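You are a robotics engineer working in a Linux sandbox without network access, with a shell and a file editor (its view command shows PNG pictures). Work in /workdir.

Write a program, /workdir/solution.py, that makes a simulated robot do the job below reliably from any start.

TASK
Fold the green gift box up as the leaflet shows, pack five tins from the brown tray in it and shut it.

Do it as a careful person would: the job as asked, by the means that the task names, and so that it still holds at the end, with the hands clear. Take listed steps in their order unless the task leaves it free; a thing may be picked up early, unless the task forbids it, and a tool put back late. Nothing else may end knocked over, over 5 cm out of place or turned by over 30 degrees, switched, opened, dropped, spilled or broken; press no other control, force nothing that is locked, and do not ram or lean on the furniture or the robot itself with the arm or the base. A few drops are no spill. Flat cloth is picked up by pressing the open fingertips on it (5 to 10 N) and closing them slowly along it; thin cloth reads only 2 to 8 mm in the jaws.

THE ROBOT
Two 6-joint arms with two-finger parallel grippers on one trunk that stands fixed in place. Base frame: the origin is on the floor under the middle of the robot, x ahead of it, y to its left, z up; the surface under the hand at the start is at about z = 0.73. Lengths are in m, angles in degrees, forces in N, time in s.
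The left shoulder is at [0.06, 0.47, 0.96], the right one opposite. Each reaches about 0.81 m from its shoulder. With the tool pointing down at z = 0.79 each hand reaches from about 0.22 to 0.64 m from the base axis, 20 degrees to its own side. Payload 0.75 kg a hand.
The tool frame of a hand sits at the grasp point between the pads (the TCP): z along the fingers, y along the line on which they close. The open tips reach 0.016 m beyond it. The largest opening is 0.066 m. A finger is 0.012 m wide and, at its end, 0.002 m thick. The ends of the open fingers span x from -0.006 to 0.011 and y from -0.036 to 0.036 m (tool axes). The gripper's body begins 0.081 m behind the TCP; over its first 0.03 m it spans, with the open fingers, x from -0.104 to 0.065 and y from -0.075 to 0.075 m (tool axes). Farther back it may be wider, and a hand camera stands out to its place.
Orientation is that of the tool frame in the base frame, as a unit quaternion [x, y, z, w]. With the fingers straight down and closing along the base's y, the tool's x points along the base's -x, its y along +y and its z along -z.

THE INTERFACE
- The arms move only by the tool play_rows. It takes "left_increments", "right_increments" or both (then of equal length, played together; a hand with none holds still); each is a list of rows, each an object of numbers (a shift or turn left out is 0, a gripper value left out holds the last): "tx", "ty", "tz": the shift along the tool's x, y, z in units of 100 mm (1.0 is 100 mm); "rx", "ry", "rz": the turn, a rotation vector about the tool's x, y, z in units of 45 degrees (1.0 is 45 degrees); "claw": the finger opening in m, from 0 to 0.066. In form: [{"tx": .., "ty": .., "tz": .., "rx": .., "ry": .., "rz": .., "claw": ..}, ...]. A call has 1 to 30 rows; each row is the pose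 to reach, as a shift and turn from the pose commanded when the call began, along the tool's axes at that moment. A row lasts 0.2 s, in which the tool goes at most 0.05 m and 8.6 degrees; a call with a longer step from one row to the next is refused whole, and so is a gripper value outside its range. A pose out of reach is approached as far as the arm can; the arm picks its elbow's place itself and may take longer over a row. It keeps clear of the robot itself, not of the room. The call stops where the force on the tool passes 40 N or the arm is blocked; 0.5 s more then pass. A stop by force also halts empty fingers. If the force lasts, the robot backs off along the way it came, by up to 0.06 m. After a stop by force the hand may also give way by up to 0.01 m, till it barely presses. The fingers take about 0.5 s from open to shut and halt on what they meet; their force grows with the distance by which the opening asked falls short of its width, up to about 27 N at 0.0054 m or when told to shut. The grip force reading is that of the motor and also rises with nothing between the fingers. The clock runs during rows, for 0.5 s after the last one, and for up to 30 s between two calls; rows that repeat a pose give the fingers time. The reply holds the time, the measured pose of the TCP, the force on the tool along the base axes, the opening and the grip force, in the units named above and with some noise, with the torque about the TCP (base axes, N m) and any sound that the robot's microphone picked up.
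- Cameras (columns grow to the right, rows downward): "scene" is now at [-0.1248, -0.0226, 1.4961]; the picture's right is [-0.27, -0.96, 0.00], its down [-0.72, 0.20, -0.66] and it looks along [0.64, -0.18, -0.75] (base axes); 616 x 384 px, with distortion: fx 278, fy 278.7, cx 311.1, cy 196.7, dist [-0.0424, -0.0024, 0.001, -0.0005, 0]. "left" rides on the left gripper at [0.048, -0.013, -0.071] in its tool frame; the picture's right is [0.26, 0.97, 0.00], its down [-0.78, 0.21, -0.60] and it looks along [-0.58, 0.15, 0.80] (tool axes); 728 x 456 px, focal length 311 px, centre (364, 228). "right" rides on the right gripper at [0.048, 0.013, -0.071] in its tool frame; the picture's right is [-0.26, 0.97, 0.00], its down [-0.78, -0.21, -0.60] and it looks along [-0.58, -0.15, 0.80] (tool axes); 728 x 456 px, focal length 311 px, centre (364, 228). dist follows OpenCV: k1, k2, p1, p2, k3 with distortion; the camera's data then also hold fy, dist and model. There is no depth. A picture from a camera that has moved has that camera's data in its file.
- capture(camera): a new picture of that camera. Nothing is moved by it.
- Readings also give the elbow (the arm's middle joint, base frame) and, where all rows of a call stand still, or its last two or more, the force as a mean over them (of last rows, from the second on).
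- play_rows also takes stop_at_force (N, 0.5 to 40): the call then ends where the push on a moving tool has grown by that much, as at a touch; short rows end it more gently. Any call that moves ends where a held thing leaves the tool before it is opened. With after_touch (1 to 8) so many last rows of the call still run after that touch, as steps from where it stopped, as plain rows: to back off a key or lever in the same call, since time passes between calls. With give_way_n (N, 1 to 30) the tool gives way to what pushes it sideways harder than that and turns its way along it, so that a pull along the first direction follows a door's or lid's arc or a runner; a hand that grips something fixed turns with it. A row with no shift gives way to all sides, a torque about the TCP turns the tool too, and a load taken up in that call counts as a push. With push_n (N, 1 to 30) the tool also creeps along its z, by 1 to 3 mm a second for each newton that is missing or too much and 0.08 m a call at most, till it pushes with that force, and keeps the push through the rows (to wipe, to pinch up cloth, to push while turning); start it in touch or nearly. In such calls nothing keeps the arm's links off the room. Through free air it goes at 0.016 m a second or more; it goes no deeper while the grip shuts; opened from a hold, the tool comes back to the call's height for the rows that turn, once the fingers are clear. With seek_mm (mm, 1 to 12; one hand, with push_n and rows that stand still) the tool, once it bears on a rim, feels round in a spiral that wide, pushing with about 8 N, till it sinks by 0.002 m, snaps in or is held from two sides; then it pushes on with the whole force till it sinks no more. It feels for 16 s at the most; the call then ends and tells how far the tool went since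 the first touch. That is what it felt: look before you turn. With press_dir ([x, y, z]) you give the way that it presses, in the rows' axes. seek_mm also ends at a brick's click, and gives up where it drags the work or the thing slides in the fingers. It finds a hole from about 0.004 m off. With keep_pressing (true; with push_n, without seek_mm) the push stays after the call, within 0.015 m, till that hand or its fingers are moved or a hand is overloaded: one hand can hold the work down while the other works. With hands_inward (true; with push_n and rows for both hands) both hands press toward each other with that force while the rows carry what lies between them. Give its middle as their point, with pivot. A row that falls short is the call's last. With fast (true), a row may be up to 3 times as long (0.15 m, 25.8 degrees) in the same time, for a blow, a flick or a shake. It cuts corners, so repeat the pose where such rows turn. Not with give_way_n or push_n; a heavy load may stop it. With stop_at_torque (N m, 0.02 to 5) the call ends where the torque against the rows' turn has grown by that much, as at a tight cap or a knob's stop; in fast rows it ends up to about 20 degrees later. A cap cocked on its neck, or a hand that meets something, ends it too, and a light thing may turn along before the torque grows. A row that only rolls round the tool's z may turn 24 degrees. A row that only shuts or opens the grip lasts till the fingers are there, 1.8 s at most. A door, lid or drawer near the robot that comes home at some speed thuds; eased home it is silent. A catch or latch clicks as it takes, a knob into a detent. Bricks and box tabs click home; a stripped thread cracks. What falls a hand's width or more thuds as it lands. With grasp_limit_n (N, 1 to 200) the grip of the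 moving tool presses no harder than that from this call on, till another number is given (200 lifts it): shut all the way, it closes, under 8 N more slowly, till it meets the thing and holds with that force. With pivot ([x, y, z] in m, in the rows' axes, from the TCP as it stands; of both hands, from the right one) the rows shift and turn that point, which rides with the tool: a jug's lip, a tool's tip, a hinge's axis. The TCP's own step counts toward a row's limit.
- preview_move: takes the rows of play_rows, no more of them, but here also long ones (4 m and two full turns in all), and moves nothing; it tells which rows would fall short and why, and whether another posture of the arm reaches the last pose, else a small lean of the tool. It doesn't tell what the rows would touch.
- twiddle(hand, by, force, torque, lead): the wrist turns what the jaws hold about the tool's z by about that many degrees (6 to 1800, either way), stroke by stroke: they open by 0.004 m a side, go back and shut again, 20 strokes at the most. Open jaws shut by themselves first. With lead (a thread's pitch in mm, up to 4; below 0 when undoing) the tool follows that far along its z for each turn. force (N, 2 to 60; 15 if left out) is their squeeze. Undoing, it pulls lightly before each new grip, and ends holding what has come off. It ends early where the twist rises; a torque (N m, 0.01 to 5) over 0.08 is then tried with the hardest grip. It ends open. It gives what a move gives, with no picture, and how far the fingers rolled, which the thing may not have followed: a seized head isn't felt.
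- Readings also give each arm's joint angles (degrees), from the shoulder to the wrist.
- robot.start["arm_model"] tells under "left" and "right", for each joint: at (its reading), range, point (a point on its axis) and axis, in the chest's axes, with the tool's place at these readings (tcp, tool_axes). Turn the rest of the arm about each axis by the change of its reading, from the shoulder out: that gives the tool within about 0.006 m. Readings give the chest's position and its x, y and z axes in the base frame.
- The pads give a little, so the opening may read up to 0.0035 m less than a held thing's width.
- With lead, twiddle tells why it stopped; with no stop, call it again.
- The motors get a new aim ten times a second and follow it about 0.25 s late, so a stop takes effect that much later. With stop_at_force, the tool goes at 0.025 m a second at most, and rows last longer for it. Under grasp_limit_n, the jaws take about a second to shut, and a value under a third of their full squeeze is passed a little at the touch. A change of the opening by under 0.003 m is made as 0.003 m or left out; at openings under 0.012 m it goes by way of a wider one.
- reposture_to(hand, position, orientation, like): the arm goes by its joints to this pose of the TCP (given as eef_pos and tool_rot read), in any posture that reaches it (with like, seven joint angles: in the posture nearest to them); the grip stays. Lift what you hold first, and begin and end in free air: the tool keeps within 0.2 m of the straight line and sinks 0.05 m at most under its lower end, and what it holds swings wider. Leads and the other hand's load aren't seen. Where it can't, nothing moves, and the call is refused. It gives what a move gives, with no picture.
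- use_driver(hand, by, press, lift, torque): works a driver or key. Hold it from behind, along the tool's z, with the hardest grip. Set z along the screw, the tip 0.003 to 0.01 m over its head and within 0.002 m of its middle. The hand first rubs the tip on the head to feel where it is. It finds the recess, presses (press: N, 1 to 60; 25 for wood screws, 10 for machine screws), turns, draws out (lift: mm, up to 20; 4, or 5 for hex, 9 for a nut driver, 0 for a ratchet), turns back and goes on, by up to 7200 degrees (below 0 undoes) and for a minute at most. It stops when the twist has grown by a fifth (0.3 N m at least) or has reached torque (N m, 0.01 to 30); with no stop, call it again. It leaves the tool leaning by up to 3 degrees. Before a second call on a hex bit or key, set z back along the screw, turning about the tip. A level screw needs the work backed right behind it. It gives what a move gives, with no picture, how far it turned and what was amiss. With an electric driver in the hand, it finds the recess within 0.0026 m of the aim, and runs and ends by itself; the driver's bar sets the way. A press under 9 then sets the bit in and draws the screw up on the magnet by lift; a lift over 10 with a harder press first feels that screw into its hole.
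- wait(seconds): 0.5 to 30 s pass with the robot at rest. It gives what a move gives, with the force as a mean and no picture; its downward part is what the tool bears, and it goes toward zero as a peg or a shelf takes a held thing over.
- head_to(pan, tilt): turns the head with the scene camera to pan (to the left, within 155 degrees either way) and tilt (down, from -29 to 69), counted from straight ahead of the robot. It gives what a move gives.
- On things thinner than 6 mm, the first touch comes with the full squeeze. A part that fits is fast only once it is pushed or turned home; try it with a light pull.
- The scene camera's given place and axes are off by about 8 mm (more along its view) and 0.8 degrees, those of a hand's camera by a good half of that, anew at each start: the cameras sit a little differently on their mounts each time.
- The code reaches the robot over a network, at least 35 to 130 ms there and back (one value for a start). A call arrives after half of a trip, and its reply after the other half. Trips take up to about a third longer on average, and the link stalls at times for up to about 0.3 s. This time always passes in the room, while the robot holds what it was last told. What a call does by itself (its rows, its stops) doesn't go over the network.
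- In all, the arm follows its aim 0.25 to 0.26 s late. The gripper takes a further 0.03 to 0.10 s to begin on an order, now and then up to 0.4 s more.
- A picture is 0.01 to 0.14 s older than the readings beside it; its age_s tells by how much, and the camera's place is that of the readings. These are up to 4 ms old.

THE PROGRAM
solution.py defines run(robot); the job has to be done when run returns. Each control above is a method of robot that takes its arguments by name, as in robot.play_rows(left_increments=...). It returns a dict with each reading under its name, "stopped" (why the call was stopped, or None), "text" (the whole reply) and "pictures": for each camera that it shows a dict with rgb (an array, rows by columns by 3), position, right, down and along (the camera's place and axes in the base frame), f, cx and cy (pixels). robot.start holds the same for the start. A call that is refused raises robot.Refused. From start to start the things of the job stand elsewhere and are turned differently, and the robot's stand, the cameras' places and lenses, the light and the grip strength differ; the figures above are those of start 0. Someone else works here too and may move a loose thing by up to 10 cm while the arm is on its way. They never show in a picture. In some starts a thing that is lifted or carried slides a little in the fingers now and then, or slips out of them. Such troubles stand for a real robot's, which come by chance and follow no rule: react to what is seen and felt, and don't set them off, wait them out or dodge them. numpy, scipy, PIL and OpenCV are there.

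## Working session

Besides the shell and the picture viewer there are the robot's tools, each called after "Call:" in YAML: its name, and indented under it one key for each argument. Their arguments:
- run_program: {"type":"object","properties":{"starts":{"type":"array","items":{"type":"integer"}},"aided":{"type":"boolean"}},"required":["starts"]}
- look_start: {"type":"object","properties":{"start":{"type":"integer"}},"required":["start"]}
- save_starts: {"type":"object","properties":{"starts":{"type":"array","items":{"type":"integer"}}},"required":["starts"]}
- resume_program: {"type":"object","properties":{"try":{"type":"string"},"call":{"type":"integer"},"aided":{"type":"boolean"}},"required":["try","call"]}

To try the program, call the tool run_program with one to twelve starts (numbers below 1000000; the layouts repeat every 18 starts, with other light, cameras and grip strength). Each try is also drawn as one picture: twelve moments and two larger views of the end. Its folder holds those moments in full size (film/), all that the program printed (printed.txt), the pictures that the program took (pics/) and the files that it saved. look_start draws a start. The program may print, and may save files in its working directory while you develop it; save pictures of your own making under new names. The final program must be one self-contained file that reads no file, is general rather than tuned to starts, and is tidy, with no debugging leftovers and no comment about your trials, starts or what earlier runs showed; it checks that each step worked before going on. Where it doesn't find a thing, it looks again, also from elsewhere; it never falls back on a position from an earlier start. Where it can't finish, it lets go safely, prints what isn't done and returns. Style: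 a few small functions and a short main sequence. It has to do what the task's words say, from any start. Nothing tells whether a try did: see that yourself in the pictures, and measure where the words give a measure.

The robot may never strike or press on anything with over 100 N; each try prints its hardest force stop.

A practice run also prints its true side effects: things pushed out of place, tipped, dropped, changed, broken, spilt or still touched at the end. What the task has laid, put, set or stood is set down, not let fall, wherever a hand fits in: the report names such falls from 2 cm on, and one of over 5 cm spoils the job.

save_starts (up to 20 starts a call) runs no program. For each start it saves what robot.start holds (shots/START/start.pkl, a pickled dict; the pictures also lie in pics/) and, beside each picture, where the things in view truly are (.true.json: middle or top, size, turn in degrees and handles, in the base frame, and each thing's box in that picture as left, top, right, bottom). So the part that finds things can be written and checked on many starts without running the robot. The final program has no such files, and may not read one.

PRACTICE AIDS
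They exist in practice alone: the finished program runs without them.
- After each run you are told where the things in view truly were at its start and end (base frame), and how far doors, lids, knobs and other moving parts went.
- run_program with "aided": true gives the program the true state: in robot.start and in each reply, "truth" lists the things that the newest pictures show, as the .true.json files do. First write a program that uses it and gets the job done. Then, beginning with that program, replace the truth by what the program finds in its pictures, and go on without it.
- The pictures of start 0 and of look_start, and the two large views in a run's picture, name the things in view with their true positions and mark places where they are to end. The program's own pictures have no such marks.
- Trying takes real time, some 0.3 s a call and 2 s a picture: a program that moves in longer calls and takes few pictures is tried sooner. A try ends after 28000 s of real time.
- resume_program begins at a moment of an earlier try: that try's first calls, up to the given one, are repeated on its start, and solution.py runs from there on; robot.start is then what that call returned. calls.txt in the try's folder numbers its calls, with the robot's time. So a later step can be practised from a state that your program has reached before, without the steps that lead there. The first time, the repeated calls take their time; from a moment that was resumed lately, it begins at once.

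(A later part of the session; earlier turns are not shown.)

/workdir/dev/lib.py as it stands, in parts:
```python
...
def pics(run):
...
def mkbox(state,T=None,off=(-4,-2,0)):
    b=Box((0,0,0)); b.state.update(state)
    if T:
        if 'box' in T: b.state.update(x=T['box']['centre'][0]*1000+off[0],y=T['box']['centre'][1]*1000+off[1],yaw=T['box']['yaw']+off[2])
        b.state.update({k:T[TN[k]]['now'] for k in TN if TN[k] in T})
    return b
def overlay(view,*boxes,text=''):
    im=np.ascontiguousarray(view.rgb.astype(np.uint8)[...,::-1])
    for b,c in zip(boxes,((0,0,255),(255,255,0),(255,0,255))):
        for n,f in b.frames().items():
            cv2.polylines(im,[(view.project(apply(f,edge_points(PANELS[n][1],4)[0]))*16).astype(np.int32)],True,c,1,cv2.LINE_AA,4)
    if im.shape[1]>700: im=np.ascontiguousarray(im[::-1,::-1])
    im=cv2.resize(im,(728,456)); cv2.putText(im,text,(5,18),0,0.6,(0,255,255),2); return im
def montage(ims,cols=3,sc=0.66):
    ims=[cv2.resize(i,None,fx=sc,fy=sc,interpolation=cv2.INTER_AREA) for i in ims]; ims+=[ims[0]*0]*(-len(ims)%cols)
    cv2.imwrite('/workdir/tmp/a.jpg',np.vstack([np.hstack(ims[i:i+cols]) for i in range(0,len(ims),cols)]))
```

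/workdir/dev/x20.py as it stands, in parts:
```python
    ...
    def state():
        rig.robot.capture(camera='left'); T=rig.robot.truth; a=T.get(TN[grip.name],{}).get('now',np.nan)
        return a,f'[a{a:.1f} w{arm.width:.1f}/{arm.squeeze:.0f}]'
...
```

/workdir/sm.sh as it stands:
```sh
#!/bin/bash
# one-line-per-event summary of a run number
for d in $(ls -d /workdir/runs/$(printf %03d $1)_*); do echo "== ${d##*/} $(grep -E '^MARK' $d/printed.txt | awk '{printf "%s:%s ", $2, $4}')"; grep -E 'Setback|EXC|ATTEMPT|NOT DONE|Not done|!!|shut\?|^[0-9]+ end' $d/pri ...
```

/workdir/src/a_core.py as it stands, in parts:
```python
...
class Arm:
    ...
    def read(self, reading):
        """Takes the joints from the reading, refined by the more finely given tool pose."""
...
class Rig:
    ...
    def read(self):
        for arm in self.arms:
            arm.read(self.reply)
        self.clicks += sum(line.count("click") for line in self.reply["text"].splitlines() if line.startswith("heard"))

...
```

```bash
cd /workdir && ./sm.sh 68 12; for s in 0 1 2 4 6 7 8 10 11 13 14; do echo "$s: $(grep -E 'back=.*lid=' runs/068_start$s/printed.txt | tail -1 | cut -c1-160)"; grep -E '^[0-9]+ back' runs/068_start$s/printed.txt | tail -1; done
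```

```text
== 068_start0 ready:64 sides:168 ears:275 front:418 wings:524 flap:576 back:612 tins:710 lid:751 
   !! 401 heard: click, click
Setback: the left arm: stopped in row 2 (left hand): the force on the tool passed its limit at 40 N 
752 end [0.366, 0.053, 0.731] 0.0 0 
== 068_start1 ready:61 sides:155 ears:248 front:358 wings:445 flap:480 back:515 tins:633 lid:674 
   !! 342 heard: click, click
   !! 551 right : row 8 (row 8: the arm would meet the robot's body; short by 0.01 m and 0.0 degrees)
ATTEMPT FAILED 553 the right arm fell short
675 end [0.32, 0.084, 0.731] 6.0 0 
== 068_start10 ready:64 sides:148 ears:246 front:373 wings:515 flap:576 back:611 tins:718 lid:759 
ATTEMPT FAILED 81 the left arm: stopped in row 2 (left hand): the held thing left the tool
   !! 360 heard: click, click
Setback: the left arm: stopped in row 8 (left hand): the force on the tool passed its limit at 44 N 
760 end None None None 
== 068_start11 ready:61 sides:135 ears:232 front:348 wings:483 flap:515 back:550 tins:651 lid:692 
   !! 332 heard: click, click
Setback: the left arm: stopped in row 2 (left hand): the force on the tool passed its limit at 40 N 
693 end [0.326, 0.069, 0.731] 8.0 0 
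== 068_start13 ready:64 sides:167 ears:266 front:386 wings:504 flap:542 back:577 tins:675 lid:716 
   !! 371 heard: click, click
Setback: the left arm: stopped in row 1 (left hand): the force on the tool passed its limit at 40 N 
717 end None None None 
== 068_start14 ready:64 sides:177 ears:271 front:449 wings:551 flap:586 back:621 tins:717 lid:758 
ATTEMPT FAILED 327 the left arm: stopped in row 7 (left hand): the held thing left the tool
   !! 434 heard: click, click
759 end None None None 
== 068_start2 ready:64 sides:143 ears:240 front:541 wings:623 flap:655 back:690 tins:809 lid:849 
ATTEMPT FAILED 394 the left arm: stopped in row 3 (right hand): the force on the tool passed its limit at 40 N 
Setback: the tabs do not click
Setback: the right arm: stopped in row 1 (right hand): the force on the tool passed its limit at 40 N 
Setback: the right arm: stopped in row 1 (right hand): the force on the tool passed its limit at 40 N 
   !! 527 heard: click, click
850 end None None None 
== 068_start4 ready:61 sides:135 ears:233 front:359 wings:458 flap:495 back:532 tins:651 lid:691 
   !! 346 heard: click, click
692 end None None None 
== 068_start5 ready:61 sides:177 ears:272 front:395 wings:517 flap:554 
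ATTEMPT FAILED 303 the left arm: stopped in row 10 (left hand): the held thing left the tool
   !! 379 heard: click, click
Setback: the left arm: stopped in row 6 (right hand): the force on the tool passed its limit at 45 N 
Setback: the left arm: stopped in row 5 (left hand): the force on the tool passed its limit at 40 N 
Setback: the back wall does not come up
Setback: the back wall does not come up
NOT DONE raising the back wall
760 end [0.315, 0.118, 0.731] -35.0 0 LBE=82 LLW=76 LF=81
== 068_start6 ready:64 sides:128 ears:227 front:474 wings:560 flap:609 back:645 tins:745 lid:786 
Setback: the left arm: stopped in row 1 (right hand): the held thing left the tool
Setback: the right arm: stopped in row 1 (right hand): the force on the tool passed its limit at 46 N 
   !! 459 heard: click, click
Setback: the left arm: stopped in row 2 (left hand): the force on the tool passed its limit at 42 N 
787 end None None None 
== 068_start7 ready:64 sides:169 ears:265 front:375 wings:619 flap:692 back:729 tins:842 lid:895 
   !! 359 heard: click, click
Setback: the left arm: stopped in row 8 (left hand): the force on the tool passed its limit at 49 N 
Setback: the left arm: stopped in row 8 (left hand): the force on the tool passed its limit at 49 N 
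Setback: the left arm: stopped in row 8 (left hand): the force on the tool passed its limit at 48 N 
ATTEMPT FAILED 818 the tin is not between the fingers
896 end None None None BW=88
== 068_start8 ready:64 sides:136 ears:222 front:366 wings:511 flap:548 back:583 tins:699 lid:739 
   !! 342 heard: click, click
740 end [0.322, 0.027, 0.731] -14.0 0 
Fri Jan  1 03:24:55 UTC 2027
0:  750 see [361.  58.   0.] back=88/89 lid=91/93
739 back [0.366, 0.053, 0.731] 0.0 0 BW=89 FW=89 IW=92 LLW=90 LS=90 L=93 LF=87 RLW=90 RS=90 WT=87
1:  673 see [315.  87.   6.] back=85/88 lid=94/95 flap=80/85
662 back [0.32, 0.084, 0.731] 6.0 0 BW=88 FW=89 IW=91 LLW=95 LS=90 L=95 LF=85 RLW=90 RS=90 WT=88
2:  848 see [333.  68.  -9.] back=86/88 lid=94/94 flap=79/86
837 back [0.324, 0.062, 0.731] -10.0 0 BW=88 FW=90 IW=100 LLW=90 LS=90 L=94 LF=86 RLW=95 RS=90 WT=79
4:  690 see [341.  82.  12.] rim=84/90 lining=96/89 back=86/88 lid=93/94
679 back [0.353, 0.081, 0.731] 12.0 0 BW=88 FW=89 IW=89 LLW=88 LS=90 L=94 LF=86 RLW=90 RS=90 WT=90
6:  785 see [321.  35. -13.] back=88/90 lid=93/92 flap=79/88
774 back [0.323, 0.054, 0.731] -13.0 0 BW=90 FW=90 IW=97 LLW=90 LS=90 L=92 LF=88 RLW=89 RS=90 WT=82
7:  894 see [326. 124.   2.] back=85/88 lid=94/95 near wing=83/88
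883 back [0.342, 0.132, 0.731] 2.0 0 BW=88 FW=89 IW=94 LLW=88 LS=90 L=95 LF=85 RS=90 WT=85
8:  738 see [318.  32. -13.] back=86/88 lid=94/94 flap=79/85
727 back [0.322, 0.027, 0.731] -14.0 0 BW=88 FW=90 IW=99 LLW=89 LS=90 L=94 LF=85 RLW=94 RS=90 WT=80
10:  758 see [324.  30. -13.] rim=84/90 lining=96/90 back=87/88 lid=94/94
747 back [0.332, 0.026, 0.731] -13.0 0 BW=88 FW=89 IW=90 LLW=90 LS=90 L=94 LF=86 RLW=95 RS=90 WT=90
11:  691 see [320.  74.   8.] lining=96/90 back=86/88 lid=95/95
680 back [0.326, 0.069, 0.731] 8.0 0 BW=88 FW=89 IW=90 LLW=88 LS=90 L=95 LF=85 RLW=88 RS=90 WT=89
13:  715 see [316.  33. -14.] back=86/89 lid=93/93 flap=80/86
704 back [0.321, 0.04, 0.731] -14.0 0 BW=89 FW=89 IW=91 LLW=90 LS=90 L=93 LF=86 RLW=88 RS=90 WT=88
14:  757 see [345.  32. -14.] back=87/88 lid=94/94 flap=79/86
746 back [0.348, 0.018, 0.731] -14.0 0 BW=88 FW=90 IW=100 LLW=90 LS=90 L=94 LF=86 RLW=94 RS=90 WT=80
```

```bash
cd /workdir && sed -n '/MARK flap/,$p' runs/068_start5/printed.txt | cut -c1-190 | head -70
```

```text
MARK flap call 554 t 960.3
. 555 see [470. 202.  10.] 
SLIDE [470.4 202.2   9.5] -> [315.  125.   22.5]
. choose left 20  room 7.0 [-30.  53.  86.]
. 558 see [471. 202.   9.] 
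.  559 in     [[-6.7, 35.5], [10.5, 35.6]] w 17.2 g 0.2 F [-8  1  5] 
 565 see [310. 129.  13.] err [-3.5 -0.5  0.6] mis [0.5] 
. choose right 2 (-35, -33, 70, -18) room 4.0 [  6.  57. -19.]
 568 see [310. 129.  12.] err [-3.5 -0.5  0.4] mis [0.3] 
. choose left 4  room 12.0 [-49.  44. 122.]
. 575 see [312. 131.  13.] 
.  576 in     [[-6.6, 26.3], [10.3, 28.5]] w 17.0 g 0.0 F [0 0 4] 
Setback: the left arm: stopped in row 6 (right hand): the force on the tool passed its limit at 45 N (the readings are from after the stop); the commanded pose is now the measured one
584 back [0.307, 0.142, 0.749] 12.0 12 BW=4 FW=89 IW=93 LBE=82 LS=89 L=-5 LF=88 RBE=83 RLW=78 RS=92 WT=86
 591 see [310. 130.  12.] back=3/-0 lid=-4/0
. choose left 0 (0, 15) room 37.0 [ -9.  77. -34.]
 594 see [309. 129.  12.] err [-3.7  1.7  0.2] mis [0.3] back=6/-0 lid=-8/0
. choose right 1 (-35, -33, 70, -18) room 4.0 [  6.  57. -18.]
 597 see [308. 128.  12.] err [-4.1  0.3  0.1] mis [0.3] 
. choose left 1  room 13.0 [-60.  50. -52.]
. 603 see [310. 129.  13.] 
.  604 in     [[-8.9, 26.4], [7.9, 30.0]] w 17.2 g 0.1 F [2 2 3] 
Setback: the left arm: stopped in row 5 (left hand): the force on the tool passed its limit at 40 N (the readings are from after the stop); the commanded pose is now the measured one
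612 back [0.305, 0.139, 0.753] 12.0 15 BW=2 FW=89 IW=93 LBE=82 LLW=102 LS=89 L=-2 LF=83 RBE=83 RLW=75 RS=92 WT=86
 619 see [323. 132.  14.] err [10.   6.6  2.6] mis [0.8] back=9/-0 lid=-4/-0
. choose left 0 (0, 15) room 37.0 [ -9.  77. -35.]
 622 see [305. 125.  12.] err [-8.1 -0.6  0.5] mis [2.6] back=16/-0 lid=-9/-0
SLIDE [305.1 125.   11.5] -> [315.  107.  -37.5]
. choose left 8  room 1.0 [-12.  43.  49.]
 625 see [306. 126.  12.] err [-6.8  0.4  0.6] mis [13.5] back=18/-0 lid=-11/-0
.  629 in     [[-9.4, 32.6], [7.8, 32.8]] w 17.2 g 0.1 F [ 7 -5 -5] 
 635 see [321. 109. -37.] back=12/0
. choose right 0 (0, -33, 90, -18) room 4.0 [-6. 57. 18.]
 640 see [322. 109. -37.] back=11/0
. choose left 13  room 19.0 [-28.  74. 135.]
 646 see [327. 115. -38.] err [3.4 7.7 0.2] mis [3.1] lid=-14/-0 near wing=98/76
.  647 in     [[-1.7, 28.8], [14.9, 26.6]] w 16.7 g 0.0 F [2 0 3] 
 653 see [323. 111. -37.] err [ 0.1  3.2 -0.3] mis [0.8] back=1/nan lid=-2/-0 near wing=98/76
. choose right 0 (0, -33, 90, -18) room 3.0 [-5. 57. 17.]
. choose left 13  room 20.0 [-28.  74. 135.]
.  657 in     [[-1.3, 28.5], [15.9, 26.2]] w 17.4 g 0.1 F [ 2 -1  5] 
 663 see [322. 110. -37.] err [0.2 3.3 0. ] mis [0.8] back=6/nan lid=-8/-0 near wing=98/76
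. choose right 0 (0, -33, 90, -18) room 3.0 [-5. 57. 17.]
. choose left 13  room 20.0 [-28.  74. 135.]
.  667 in     [[-2.2, 30.5], [15.0, 28.1]] w 17.3 g 0.1 F [2 1 3] 
 673 see [322. 109. -37.] err [-0.1  3.5  0.2] mis [0.7] back=6/nan lid=-8/0 near wing=98/76
. choose right 0 (0, -33, 90, -18) room 4.0 [-5. 57. 17.]
. choose left 13  room 20.0 [-28.  74. 134.]
.  677 in     [[-2.0, 31.1], [15.1, 28.6]] w 17.3 g 0.0 F [2 1 4] 
 683 see [322. 110. -36.] err [0.3 4.  0.5] mis [0.8] back=6/nan lid=-8/0 near wing=98/76
Setback: the back wall does not come up
686 back [0.316, 0.12, 0.731] -36.0 0 FW=89 IW=94 LFE=90 LLW=76 LS=89 LF=81 RFE=90 WT=85
 693 see [323. 108. -36.] lid=-8/0 near wing=98/76
. choose right 0 (0, -33, 90, -18) room 4.0 [-5. 57. 16.]
. 696 see [320. 107. -36.] 
. choose left 10  room 20.0 [-37.  78. -46.]
 702 see [322. 109. -36.] err [-0.7  2.4  0.8] mis [3.9] near wing=97/76
.  703 in     [[-1.4, 29.6], [15.7, 27.5]] w 17.2 g 0.0 F [1 1 4] 
 709 see [322. 109. -36.] err [0.8 3.2 0.7] mis [0.9] back=6/-0 lid=-8/0 near wing=97/76
. choose right 0 (0, -33, 90, -18) room 4.0 [-5. 57. 16.]
. choose left 10  room 19.0 [-37.  78. -46.]
 716 see [321. 109. -36.] err [-0.8  3.6  0.9] mis [3.6] lid=-5/-0 near wing=96/76
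.  717 in     [[-1.0, 31.8], [16.2, 29.9]] w 17.3 g 0.0 F [2 1 4] 
 723 see [322. 110. -36.] err [ 0.   4.  -0.3] mis [0.8] back=6/0 lid=-8/-0 near wing=96/76
. choose right 0 (0, -33, 90, -18) room 3.0 [-5. 57. 16.]
. choose left 10  room 19.0 [-37.  78. -45.]
 729 see [321. 109. -36.] err [-1.1  2.7 -0.1] mis [3.3] lid=-5/-0 near wing=96/76
.  730 in     [[-2.7, 32.3], [14.2, 30.6]] w 17.0 g 0.0 F [2 1 4] 
 736 see [322. 109. -36.] err [ 1.3  4.8 -0.2] mis [0.8] back=6/-0 lid=-8/0 near wing=96/76
. choose right 0 (0, -33, 90, -18) room 3.0 [-5. 57. 16.]
```

```bash
cd /workdir && for s in 0 10 11 13 6 7; do echo == $s; grep -B4 -A1 'Setback: the left arm.*left hand.*force' runs/068_start$s/printed.txt | sed 's/; the commanded pose.*//' | cut -c1-170 | head -14; done
```

```text
== 0
 545 see [400.  93.  -3.] err [0.3 2.8 0.3] mis [0.9] flap=26/24
. choose left 2  room 15.0 [  0.  50. -14.]
. 548 see [400.  92.  -3.] 
.  552 in     [[-35.9, 0.6], [2.7, 9.8]] w 39.7 g 0.0 F [ 1 -1 -4] 
Setback: the left arm: stopped in row 2 (left hand): the force on the tool passed its limit at 40 N (the readings are from after the stop)
556 back [0.406, 0.082, 0.732] -3.0 0 LBE=82 LLW=94 LS=89 LF=25 RBE=83 RLW=90
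== 10
.  481 top    [[21.0, 8.0], [49.5, 7.5]] w 28.5 g 0.1 F [ 2 -1 -3] 
 486 see [496. 194.  24.] err [-0.7  1.5  0.4] mis [3.4] near wing=53/80
. choose left 11  room 10.0 [11. 57. 44.]
 489 see [496. 194.  24.] err [-0.3  0.8  0.5] mis [3.6] near wing=53/80
Setback: the left arm: stopped in row 8 (left hand): the force on the tool passed its limit at 44 N (the readings are from after the stop)
493 back [0.505, 0.19, 0.732] 25.0 0 LBE=83 LLW=82 LS=90 RBE=83 RLW=95 RS=90
== 11
.  421 sq     [[-22.3, 35.4], [20.3, 3.7]] w 53.1 g 8.8 F [-13   3  32] 
 426 see [471. 191.  37.] near wing=26/26
. choose left 10  room 14.0 [ 5. 61. 18.]
.  427 in     [[-38.0, 2.1], [1.0, 11.2]] w 40.0 g 0.1 F [ 0 -3  5] 
Setback: the left arm: stopped in row 2 (left hand): the force on the tool passed its limit at 40 N (the readings are from after the stop)
431 back [0.479, 0.183, 0.732] 35.0 0 LBE=83 LLW=27 LS=89 RBE=83 RLW=85 RS=89
== 13
 470 see [476. 111.  28.] near wing=26/26
. choose left 4  room 11.0 [-0. 50. 27.]
. 473 see [475. 111.  28.] 
.  475 in     [[-38.9, 1.4], [0.0, 10.6]] w 40.0 g 0.1 F [-3  3  4] 
Setback: the left arm: stopped in row 1 (left hand): the force on the tool passed its limit at 40 N (the readings are from after the stop)
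479 back [0.483, 0.12, 0.732] 28.0 0 IW=91 LBE=83 LFE=90 LLW=35 LS=89 RLW=86 RS=89
== 6
 581 see [463. 130.   7.] flap=30/26
. choose left 2  room 13.0 [  0.  50. -18.]
. 584 see [464. 130.   7.] 
.  585 in     [[-37.3, 1.2], [0.7, 9.9]] w 39.0 g 0.0 F [-2  1  3] 
Setback: the left arm: stopped in row 2 (left hand): the force on the tool passed its limit at 42 N (the readings are from after the stop)
589 back [0.465, 0.148, 0.732] 7.0 0 LBE=82 LLW=95 LS=89 LF=27 RBE=82 RLW=89 RS=89
== 7
.  515 in     [[-5.1, 34.5], [12.3, 34.7]] w 17.4 g 0.0 F [ 3 -2  4] 
. 521 see [460. 237.  37.] 
. choose left 10  room 15.0 [ 6. 59. 24.]
 524 see [459. 236.  36.] err [-0.6 -1.  -0.4] mis [3.3] near wing=54/83
Setback: the left arm: stopped in row 8 (left hand): the force on the tool passed its limit at 49 N (the readings are from after the stop)
528 back [0.474, 0.246, 0.732] 37.0 0 LBE=83 LLW=92 LS=89 RBE=83 RLW=87 RS=89
--
.  585 in     [[-5.7, 33.6], [11.4, 33.7]] w 17.1 g 0.0 F [ 3 -2  3] 
. 591 see [456. 265.  32.] 
. choose left 10  room 15.0 [ 9. 58. 35.]
 594 see [455. 265.  32.] err [-1.3  0.1  0.2] mis [4.2] near wing=53/83
Setback: the left arm: stopped in row 8 (left hand): the force on the tool passed its limit at 49 N (the readings are from after the stop)
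598 back [0.471, 0.274, 0.732] 32.0 0 LBE=83 LLW=94 LS=90 RBE=83 RLW=87 RS=89
--
```

```bash
cd /workdir && cat tmp/m.py | head -20; sed -n '570,586p' runs/068_start5/calls.txt | cut -c1-220; python3 tmp/m.py 3 0.75 068_start5:582,583,584,610,611,612
```

```text
import sys,glob,cv2,numpy as np
# usage: m.py cols scale run:call ...
ims=[]
for a in sys.argv[3:]:
    r,ns=a.split(':')
    for n in ns.split(','):
        fs=sorted(glob.glob(f'/workdir/runs/{r}/v{int(n):04d}_*.jpg')) if n.isdigit() else sorted(glob.glob(f'/workdir/runs/{r}/v*{n.split("#")[0]}*.jpg'))[int(n.split('#')[1]):][:1]
        for f in fs:
            im=cv2.imread(f)
            if im.shape[1]>700: im=np.ascontiguousarray(im[::-1,::-1])
            im=cv2.resize(im,(728,456)); cv2.putText(im,r+' '+f.split('/')[-1][:-4],(5,20),0,0.7,(0,255,255),2); ims.append(im)
c,sc=int(sys.argv[1]),float(sys.argv[2])
ims=[cv2.resize(i,None,fx=sc,fy=sc,interpolation=cv2.INTER_AREA) for i in ims]; ims+=[ims[0]*0]*(-len(ims)%c)
cv2.imwrite('/workdir/tmp/a.jpg',np.vstack([np.hstack(ims[i:i+c]) for i in range(0,len(ims),c)]))
570 986.2 s play_rows
571 987.0 s play_rows
572 987.7 s play_rows
573 990.3 s play_rows
574 990.3 s capture
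575 990.4 s capture
576 992.4 s play_rows
577 993.8 s play_rows
578 995.1 s play_rows
579 995.9 s play_rows
580 996.7 s play_rows
581 998.6 s play_rows
582 998.6 s capture
583 998.7 s capture
584 998.8 s capture
585 1000.3 s play_rows
586 1001.2 s play_rows
```

View /workdir/tmp/a.jpg

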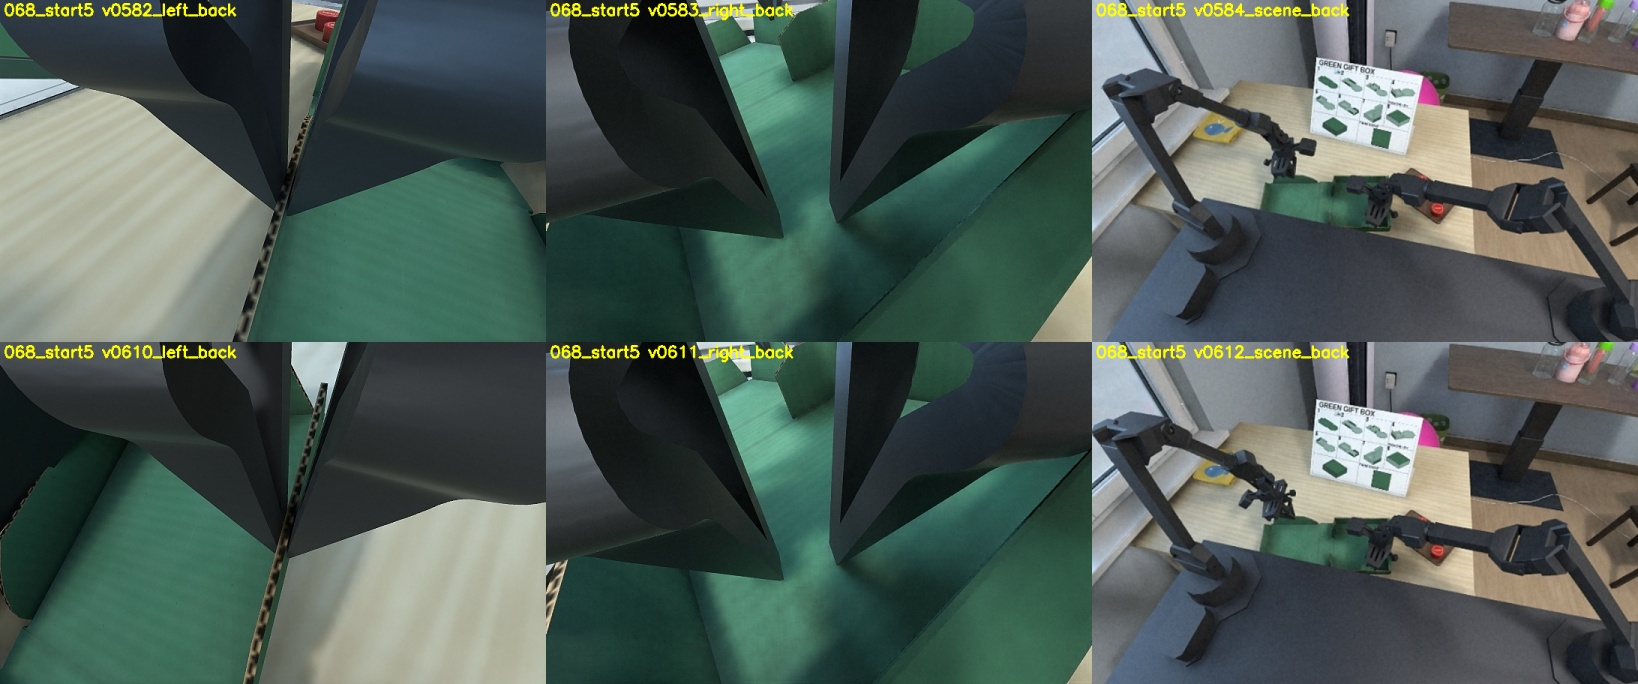

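```bash
cd /workdir && cat tmp/tr.py; for d in runs/068_start* runs/060_start{1,3,9,12,17}; do echo "$d $(sed -n '/MARK flap/,/MARK back/p' $d/printed.txt | grep -E 'choose|back=' | tail -3 | sed 's/room.*//; s/err.*mis/mis/' | tr '\n' '|' | cut -c1-200)"; done
```

```text
import sys
exec(open('/workdir/dev/lib.py').read())
d=glob.glob(f'/workdir/runs/{sys.argv[1]}*')[0]
for t in pickle.load(open(d+'/trace.pkl','rb')):
    if int(sys.argv[2])<=t['n']<=int(sys.argv[3]): print(t['n'],t['arm'],t['pose'][:3,3],t['q']/DEG,'dq',(t['q']-t['goal'])/DEG,'aim',(t['aimq']-t['goal'])/DEG,t['F'],round(t['w'],1),t['stopped'] or '')
runs/068_start0 . choose right 0 (-35, -33, -90, 18) |. choose left 8  | 612 see [363.  50.  -2.] back=22/nan lid=4/-1|
runs/068_start1 . choose right 0 (-35, -33, -90, 18) |. choose left 1  | 515 see [316.  78.   8.] back=26/28 lid=3/-1|
runs/068_start10 . choose right 1 (0, -33, 90, -18) |. choose left 8  | 611 see [323.  22. -16.] rim=84/90 back=27/30 lid=3/-1|
runs/068_start11 . choose right 0 (-35, -33, -90, 18) |. choose left 1  | 550 see [319.  68.   9.] mis [0.5] lining=96/90 back=13/nan lid=22/-1|
runs/068_start13 . choose right 1 (0, -33, 90, -18) |. choose left 8  | 577 see [315.  24. -18.] back=21/28 lid=8/-1 near wing=97/90|
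runs/068_start14 . choose right 1 (0, -33, 90, -18) |. choose left 8  | 621 see [344.  24. -16.] back=13/nan lid=23/-1 near wing=95/90|
runs/068_start2 . choose right 0 (0, -33, 90, -18) |. choose left 8  | 690 see [334.  61. -13.] mis [0.3] back=24/nan lid=4/-1|
runs/068_start4 . choose right 1 (-35, -33, -110, 18) |. choose left 1  | 532 see [340.  74.  16.] rim=84/90 lining=96/89 back=11/nan lid=23/-1|
runs/068_start5 . choose right 0 (0, -33, 90, -18) |. choose left 10  | 750 see [323. 109. -36.] mis [0.7] back=6/0 lid=-8/-0 near wing=96/76|
runs/068_start6 . choose right 1 (0, -33, 90, -18) |. choose left 8  | 645 see [321.  25. -17.] back=27/nan lid=-1/-1 near wing=97/90|
runs/068_start7 . choose right 1 (-35, -33, -110, 18) |. choose left 6  | 729 see [315. 107.  15.] back=19/nan lid=13/-1|
runs/068_start8 . choose right 1 (0, -33, 90, -18) |. choose left 8  | 583 see [317.  21. -17.] back=25/nan lid=3/-1 near wing=98/89|
runs/060_start1 . choose right 0 (-35, -33, -90, 18) |. choose left 1  | 539 see [318.  77.   8.] back=25/29 lid=3/-1|
runs/060_start3 . choose right 1 (0, -33, 90, -18) |. choose left 8  | 702 see [316.  24. -17.] rim=84/89 back=15/26 lid=15/-1 near wing=99/90|
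runs/060_start9 . choose right 0 (-35, -33, -90, 18) |. choose left 1  | 538 see [317. 122.  -5.] back=11/28 lid=21/-1|
runs/060_start12 . choose right 0 (-35, -33, -90, 18) |. choose left 0  | 562 see [361.  87.  -2.] back=26/nan lid=5/-1|
runs/060_start17 . choose right 1 (0, -33, 90, -18) |. choose left 8  | 688 see [326.  33. -15.] mis [0.3] back=13/19 lid=16/8 near wing=101/89|
```

```bash
cd /workdir && python3 tmp/tr.py 068_start5 569 585 | cut -c1-210; python3 tmp/tr.py 068_start5 598 610 | cut -c1-210; echo; python3 tmp/tr.py 068_start4 508 526 | cut -c1-210; python3 - <<'E'
import cv2,glob,numpy as np
a=[cv2.imread(glob.glob(f'/workdir/runs/068_start5/v0{n}_*')[0]) for n in (583,575,584,612)]
top=np.ascontiguousarray(a[0][::-1,::-1])
cr=[cv2.resize(i[110:220,160:360],None,fx=3.64,fy=3.64,interpolation=cv2.INTER_CUBIC)[:400,:728] for i in a[1:]]
top=cv2.convertScaleAbs(top,alpha=1.6)[:400]
cv2.imwrite('/workdir/tmp/a.jpg',np.vstack([np.hstack([top,cr[0]]),np.hstack(cr[1:])]))
E
```

```text
569 right [284.3  87.2 741.2] [ 65.7  55.2  60.6  10.2  49.  -20.7] dq [-0.2  0.4 -0.3  0.   0.4 -0.3] aim [ 0.  -0.1  0.   0.8 -0.3 -0.3] [-1.3, -3.7, 2.9] 20.4 
570 right [282.9  83.8 733.2] [ 65.7  55.7  61.1  10.1  48.7 -20.8] dq [-0.2 -0.1  0.3 -0.2  1.  -0.2] aim [ 0.   0.4  0.3  0.5  0.1 -0.3] [-5.2, -12.8, 13.8] 20.4 
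571 right [283.1  84.1 733.1] [ 65.8  55.7  61.1  10.   48.6 -20.7] dq [-0.2 -0.1  0.3 -0.3  1.  -0.1] aim [ 0.   1.   0.9  0.3  0.6 -0.3] [-3.7, -9.4, 17.9] 20.4 
572 right [283.2  84.  733.1] [ 65.8  55.7  61.1   9.8  48.6 -20.6] dq [-0.1 -0.1  0.3 -0.5  0.9 -0. ] aim [ 0.   1.5  1.1  0.2  0.8 -0.3] [-2.5, -3.8, 21.8] 20.4 
573 left [309.7 382.3 835.6] [ 11.4  -3.5 147.5 -51.4  44.8 128. ] dq [ 0.1 -0.   0.3 -0.2  0.3  0.5] aim [ 0.2 -0.4  0.3  0.7  0.4 -0.3] [4.9, 0.6, -2.8] 66.0 
576 left [340.6 368.3 757.4] [  7.4  20.3 138.5 -60.6  38.9 135. ] dq [-0.2 -0.   0.3 -0.2  0.1  0.1] aim [-0.   0.4  0.3  0.7 -0.3 -0.4] [0.3, 0.3, 4.4] 17.0 
577 left [344.  369.7 756.9] [  7.4  20.4 138.1 -60.6  38.6 135.2] dq [-0.1  0.2 -0.1 -0.2 -0.2  0.3] aim [ 0.   0.4  0.3  0.7 -0.3 -0.5] [2.5, -0.9, 0.9] 1.9 
578 left [342.  369.7 778.3] [ -3.    9.8 140.6 -41.7  28.7 109.2] dq [ 1.5  1.5 -0.1  0.4 -0.4  1.2] aim [ 0.  -0.5  0.3  0.8 -0.2 -0.7] [16.0, 3.7, -30.0] 2.0 
579 left [342.  369.7 778.7] [ -3.1   9.6 140.6 -41.5  28.7 109. ] dq [ 1.5  1.4 -0.   0.7 -0.4  1. ] aim [ 0.  -0.5  0.3  0.8 -0.2 -0.7] [14.6, 4.1, -28.2] 1.9 
580 left [342.2 369.7 779.1] [ -3.1   9.6 140.6 -41.4  28.7 109. ] dq [ 1.4  1.3 -0.1  0.7 -0.4  1. ] aim [ 0.  -0.5  0.3  0.8 -0.2 -0.7] [15.0, 5.0, -27.4] 1.9 
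581 left [343.5 369.2 794.2] [-11.2   7.4 135.8 -15.8  34.1  78. ] dq [0. 0. 0. 0. 0. 0.] aim [-0. -0.  0.  0.  0. -0.] [3.9, -0.5, -3.2] 1.9 stopped in row 6 (right hand): the force on the tool passed its limi
585 left [341.4 369.7 798.9] [-11.2   6.6 135.5 -15.3  35.8  76.1] dq [ 0.   0.3 -0.   0.1  0.4 -1.4] aim [ 0.  -0.5 -0.4  0.7  0.4 -0.7] [-0.4, -0.5, -6.3] 65.9 
598 right [278.6  92.7 752.2] [ 66.4  53.7  61.6  10.3  48.1 -19.9] dq [ 0.3 -0.6 -0.1  0.2 -0.1  0.1] aim [ 0.3  0.  -0.1  0.3 -0.2  0.1] [-0.4, -0.7, 3.6] 20.3 
599 right [277.4  86.3 733.4] [ 66.4  55.3  61.9  10.1  47.6 -19.9] dq [ 0.2 -0.1  0.3 -0.1  0.5  0.3] aim [0.3 0.8 0.2 0.  0.3 0.1] [-0.8, -3.4, 4.9] 20.2 
600 right [277.5  86.3 733.2] [ 66.3  55.4  61.8  10.2  47.6 -20. ] dq [ 0.2 -0.1  0.3  0.   0.5  0.2] aim [ 0.3  1.9  1.  -0.3  1.   0.1] [-0.6, -1.1, 11.6] 20.2 
601 left [317.3 343.7 865.9] [  9.7  -4.8 147.2 -61.   50.5 -48.3] dq [-0.1 -0.4  0.3  0.6 -0.1 -0.8] aim [-0.  -0.4  0.2  0.8 -0.4 -0.3] [6.0, 1.7, -3.5] 65.9 
604 left [341.7 367.6 758.2] [ 14.9  27.2 136.2 -65.4  48.9 -35.9] dq [-0.   0.1  0.4 -0.6 -0.1  0.2] aim [-0.2  0.5  0.2  0.4 -0.4  0.2] [1.7, 2.3, 3.1] 17.2 
605 left [345.  368.9 757.4] [ 15.   27.4 136.  -66.1  48.6 -35.1] dq [ 0.1  0.3  0.2 -1.3 -0.4  1.1] aim [-0.2  0.5  0.2  0.6 -0.4  0.1] [6.1, -0.4, 0.0] 1.9 
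606 left [342.  367.3 781.1] [  5.8  12.  143.5 -62.5  33.5 -43.1] dq [ 1.3  1.   0.  -0.  -0.7  1.3] aim [-0.2 -0.5  0.2  0.7 -0.3 -0.1] [10.7, 7.9, -21.9] 1.9 
607 left [341.8 367.3 782.2] [  5.6  11.6 143.5 -62.1  33.4 -43.8] dq [ 1.2  0.7  0.1  0.4 -0.8  0.5] aim [-1.  -0.9  0.   0.3  0.6 -0.1] [6.6, 9.4, -21.6] 1.9 
608 left [342.  367.1 783. ] [  5.6  11.5 143.5 -62.1  33.5 -43.9] dq [ 1.2  0.5  0.1  0.4 -0.7  0.5] aim [-1.9 -1.2 -0.4 -0.1  1.5 -0.1] [5.5, 18.9, -20.9] 1.9 
609 left [343.  364.1 801. ] [ -3.1   5.6 139.8 -36.5  33.  -76.5] dq [0. 0. 0. 0. 0. 0.] aim [ 0. -0.  0.  0.  0.  0.] [1.9, 0.4, 1.3] 1.9 stopped in row 5 (left hand): the force on the tool passed its limit a

508 left [ 330.2  560.  1020.4] [ 18.4 -11.3 106.9  -2.2  84.7  49.5] dq [ 0.3  0.1 -0.2 -0.5  0.2  0.4] aim [ 0.1 -0.5 -0.1  0.  -0.2  0. ] [8.0, 2.0, 2.6] 65.9 
509 right [312.1  36.5 853. ] [ 59.   37.6  73.2   8.1  55.9 144.5] dq [ 0.4 -1.3  1.  -0.1 -0.9  0.1] aim [ 0.3 -0.2 -0.5 -0.1 -0.4  0.3] [-5.7, -9.6, 1.5] 65.9 
512 right [314.7  39.5 752.4] [ 58.8  48.1  74.6  10.5  44.7 141.4] dq [ 0.3 -0.5 -0.5  0.1  0.2  0.1] aim [ 0.1  0.1 -0.2 -0.1 -0.2  0.1] [0.5, -0.4, 4.4] 19.5 
513 right [312.6  34.1 734. ] [ 58.7  49.8  74.9  10.6  44.  141. ] dq [ 0.2  0.1 -0.1 -0.1  0.5  0.1] aim [ 0.   0.8  0.2 -0.3  0.2  0. ] [1.3, 1.7, 4.2] 19.5 
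514 right [313.1  34.1 733.8] [ 58.7  49.8  75.   10.5  43.8 141. ] dq [ 0.2  0.1 -0.1 -0.2  0.3  0.1] aim [ 0.   1.8  0.9 -0.6  0.7  0. ] [1.1, 1.0, 13.8] 19.3 
515 left [341.1 292.5 865.5] [ -7.4   1.2 139.8 -68.2  41.8 -58. ] dq [ 0.3  0.3 -0.1 -0.   0.1  1. ] aim [-0.2  0.5 -0.   0.5 -0.4 -0.3] [2.1, 1.6, 3.4] 65.9 
518 left [355.3 313.8 757.6] [ -2.7  25.  138.8 -92.   38.7 -22. ] dq [-0.1  0.1 -0.3  1.  -0.  -1.1] aim [-0.3  0.5 -0.5  0.3 -0.5 -0.3] [-3.1, 0.7, 5.0] 17.4 
519 left [357.5 314.5 757.5] [ -2.7  25.1 138.8 -92.7  38.5 -21.4] dq [-0.   0.1 -0.4  0.2 -0.2 -0.5] aim [-0.3  0.4 -0.4  0.1 -0.5 -0. ] [-2.2, 1.4, 4.5] 2.1 
520 left [359.4 306.7 784.7] [-10.9  15.5 134.8 -62.9  30.  -61.4] dq [ 0.1  0.3  0.2 -0.9 -0.1  0.8] aim [-0.3 -0.8 -0.6  0.3 -0.3 -0.3] [1.4, -0.6, -9.4] 1.9 
521 left [363.  291.7 812.5] [ -20.2   11.2  127.   -26.7   34.2 -105.2] dq [ 0.1 -0.1  0.3 -0.6 -0.1  0.2] aim [-0.3 -1.  -0.9  0.2  0.3 -0.3] [0.5, 0.2, -12.4] 1.9 
522 left [369.6 272.6 833.9] [ -28.6   13.3  115.5   -6.2   48.1 -130.3] dq [ 0.2  0.   0.2 -0.4 -0.3  0.3] aim [-0.2  0.3 -1.   0.2  0.2 -0.3] [-7.7, 4.3, -2.8] 1.9 
523 left [375.6 249.3 851.3] [ -35.7   19.7  101.6    4.    65.  -142.9] dq [-0.  -0.2  0.5  0.  -0.5 -0.1] aim [-0.2  0.3 -1.   0.1  0.3 -0.3] [-7.7, 5.9, -2.9] 1.9 
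524 left [384.1 222.5 866.8] [ -41.1   29.2   84.5    9.4   83.1 -148.6] dq [ 0.1 -0.8  0.5 -0.1 -0.6 -0. ] aim [-0.2 -0.4 -1.1  0.1  0.3 -0.3] [-8.5, 8.8, -4.9] 1.9 
525 left [393.2 195.4 868.3] [ -44.9   43.5   62.8   13.8  102.8 -150.4] dq [ 0.4 -0.1  0.2 -0.2 -0.4 -0.2] aim [-0.3  0.4 -0.9 -0.   0.1 -0.2] [-10.4, 11.6, -2.1] 1.9 
```

View /workdir/tmp/a.jpg

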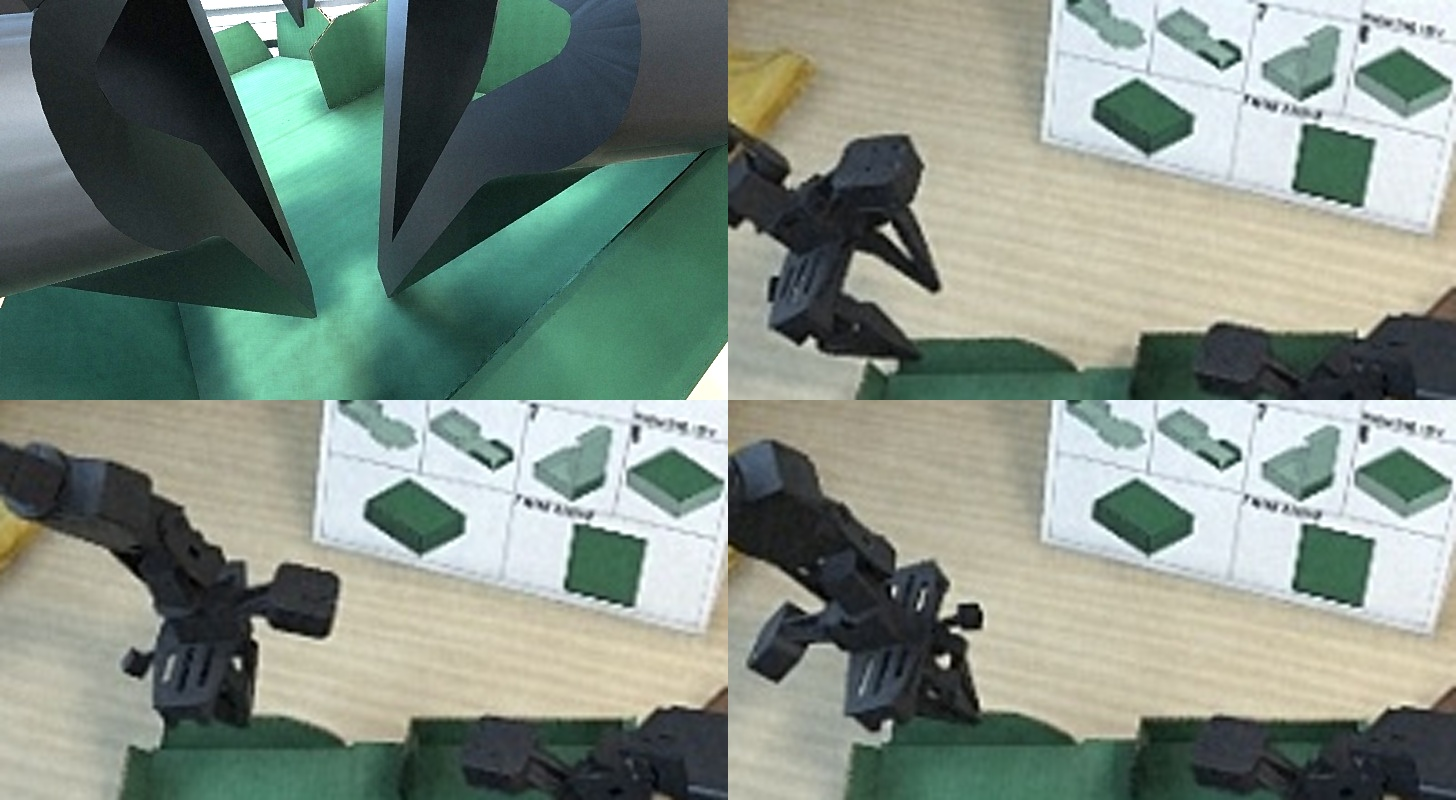

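```bash
cd /workdir && sed -n '/MARK front/,/MARK wings/p' runs/068_start7/printed.txt | grep -v ' sq ' | sed 's/(the readings.*//' | cut -c1-150 | sed -n '18,62p'; cat > tmp/t22.py <<'E'
exec(open('/workdir/dev/lib.py').read())
ims=[]
for run,n in (('068_start10',485),('068_start7',523),('068_start5',645)):
    P=pics(run)
    for k in (n,n+1):
        nxt=min(j for j in P if j>n+1); T={**P[n]['T'],**P[n+1]['T']}
        b=mkbox(P[nxt]['state']); t=mkbox(b.state); t.state['near wing']=T['left lid wing']['now']
        ims.append(overlay(P[k]['load'](),b,t,text=f"{run} {k} {P[n]['ask']}"))
montage(ims,2,0.95)
E
python3 tmp/t22.py
```

```text
.  424 roll   [[16.5, 19.6], [17.9, 18.2]] w 1.9 g 27.0 F [ 1 -3  3] 
.  425 over   [[26.4, 13.2], [30.9, 8.9]] w 6.2 g 14.0 F [ 0  3 15] 
.  427 top    [[27.6, 12.4], [56.1, 12.5]] w 28.5 g 0.0 F [-2  1  8] 
 432 see [408. 168.  34.] far wing=88/87
SLIDE [408.2 167.7  34.4] -> [463.  227.   37.5]
. choose left 8  room 20.0 [-9. 42. 34.]
. 435 see [409. 168.  34.] 
.  436 in     [[-6.6, 34.8], [11.0, 35.0]] w 17.6 g 0.0 F [-9  3  3] 
 442 see [463. 221.  37.] err [-1.6 -0.3 -0.9] mis [1.5] 
. choose left 10  room 17.0 [ 4. 56. 23.]
. 445 see [463. 221.  37.] 
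 460 see [466. 220.  37.] near wing=16/25
. choose left 10  room 15.0 [ 6. 60. 22.]
.  464 in     [[-42.9, 2.1], [-4.2, 11.1]] w 39.7 g 0.1 F [ 1 -3  8] 
.  467 roll   [[6.2, 31.5], [7.6, 30.1]] w 1.9 g 26.9 F [-8  1  4] 
 472 see [452. 212.  37.] near wing=57/66
. choose left 10  room 15.0 [ 5. 60. 19.]
.  473 in     [[-23.3, 17.3], [0.5, 23.0]] w 24.5 g 0.1 F [ 2 -3  3] 
.  475 roll   [[15.1, 17.8], [16.4, 16.5]] w 1.9 g 27.2 F [-7  1  4] 
.  476 over   [[23.9, 12.6], [28.1, 8.4]] w 5.9 g 13.0 F [-9  0 20] 
.  478 top    [[24.1, 10.9], [52.6, 10.6]] w 28.5 g 0.0 F [ 0 -1  0] 
 483 see [464. 213.  32.] err [-1.7 -0.2  0.4] mis [2.3] near wing=54/79
. choose left 9  room 14.0 [ 8. 58. 30.]
 486 see [463. 213.  32.] err [-2.3 -0.2  0. ] mis [2.9] near wing=54/79
.  487 in     [[-25.7, 17.7], [-1.0, 23.5]] w 25.4 g 0.1 F [ 2 -2  4] 
.  489 roll   [[15.3, 17.9], [16.6, 16.5]] w 1.9 g 26.8 F [-8  1  4] 
.  490 over   [[25.2, 11.3], [29.6, 6.9]] w 6.2 g 13.3 F [-12   1  20] 
.  492 top    [[22.7, 9.5], [50.7, 9.0]] w 28.0 g 0.0 F [ 2 -1 -3] 
 497 see [478. 219.  29.] err [-0.8  0.2  0.2] mis [2.4] near wing=53/80
. choose left 11  room 14.0 [10. 57. 40.]
 500 see [477. 218.  29.] err [-1.4 -0.2  0.1] mis [2.3] near wing=53/80
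.  501 in     [[-27.3, 17.3], [-2.1, 23.1]] w 25.9 g 0.0 F [ 3 -3  3] 
.  503 roll   [[15.6, 16.7], [16.9, 15.3]] w 1.9 g 27.1 F [-8  1  4] 
.  504 over   [[24.0, 10.9], [29.0, 5.9]] w 7.0 g 12.5 F [-12  -1  20] 
.  506 top    [[22.3, 9.7], [50.6, 9.2]] w 28.3 g 0.1 F [ 2 -1 -2] 
 511 see [488. 221.  26.] err [-1.5 -0.4 -0. ] mis [2.7] near wing=53/83
SLIDE [488.1 221.2  25.9] -> [455.  237.5  37.5]
. choose left 34  room 25.0 [-0. 56. 33.]
 514 see [488. 221.  26.] near wing=53/83
.  515 in     [[-5.1, 34.5], [12.3, 34.7]] w 17.4 g 0.0 F [ 3 -2  4] 
. 521 see [460. 237.  37.] 
. choose left 10  room 15.0 [ 6. 59. 24.]
 524 see [459. 236.  36.] err [-0.6 -1.  -0.4] mis [3.3] near wing=54/83
Setback: the left arm: stopped in row 8 (left hand): the force on the tool passed its limit at 49 N 
528 back [0.474, 0.246, 0.732] 37.0 0 LBE=83 LLW=92 LS=89 RBE=83 RLW=87 RS=89
```

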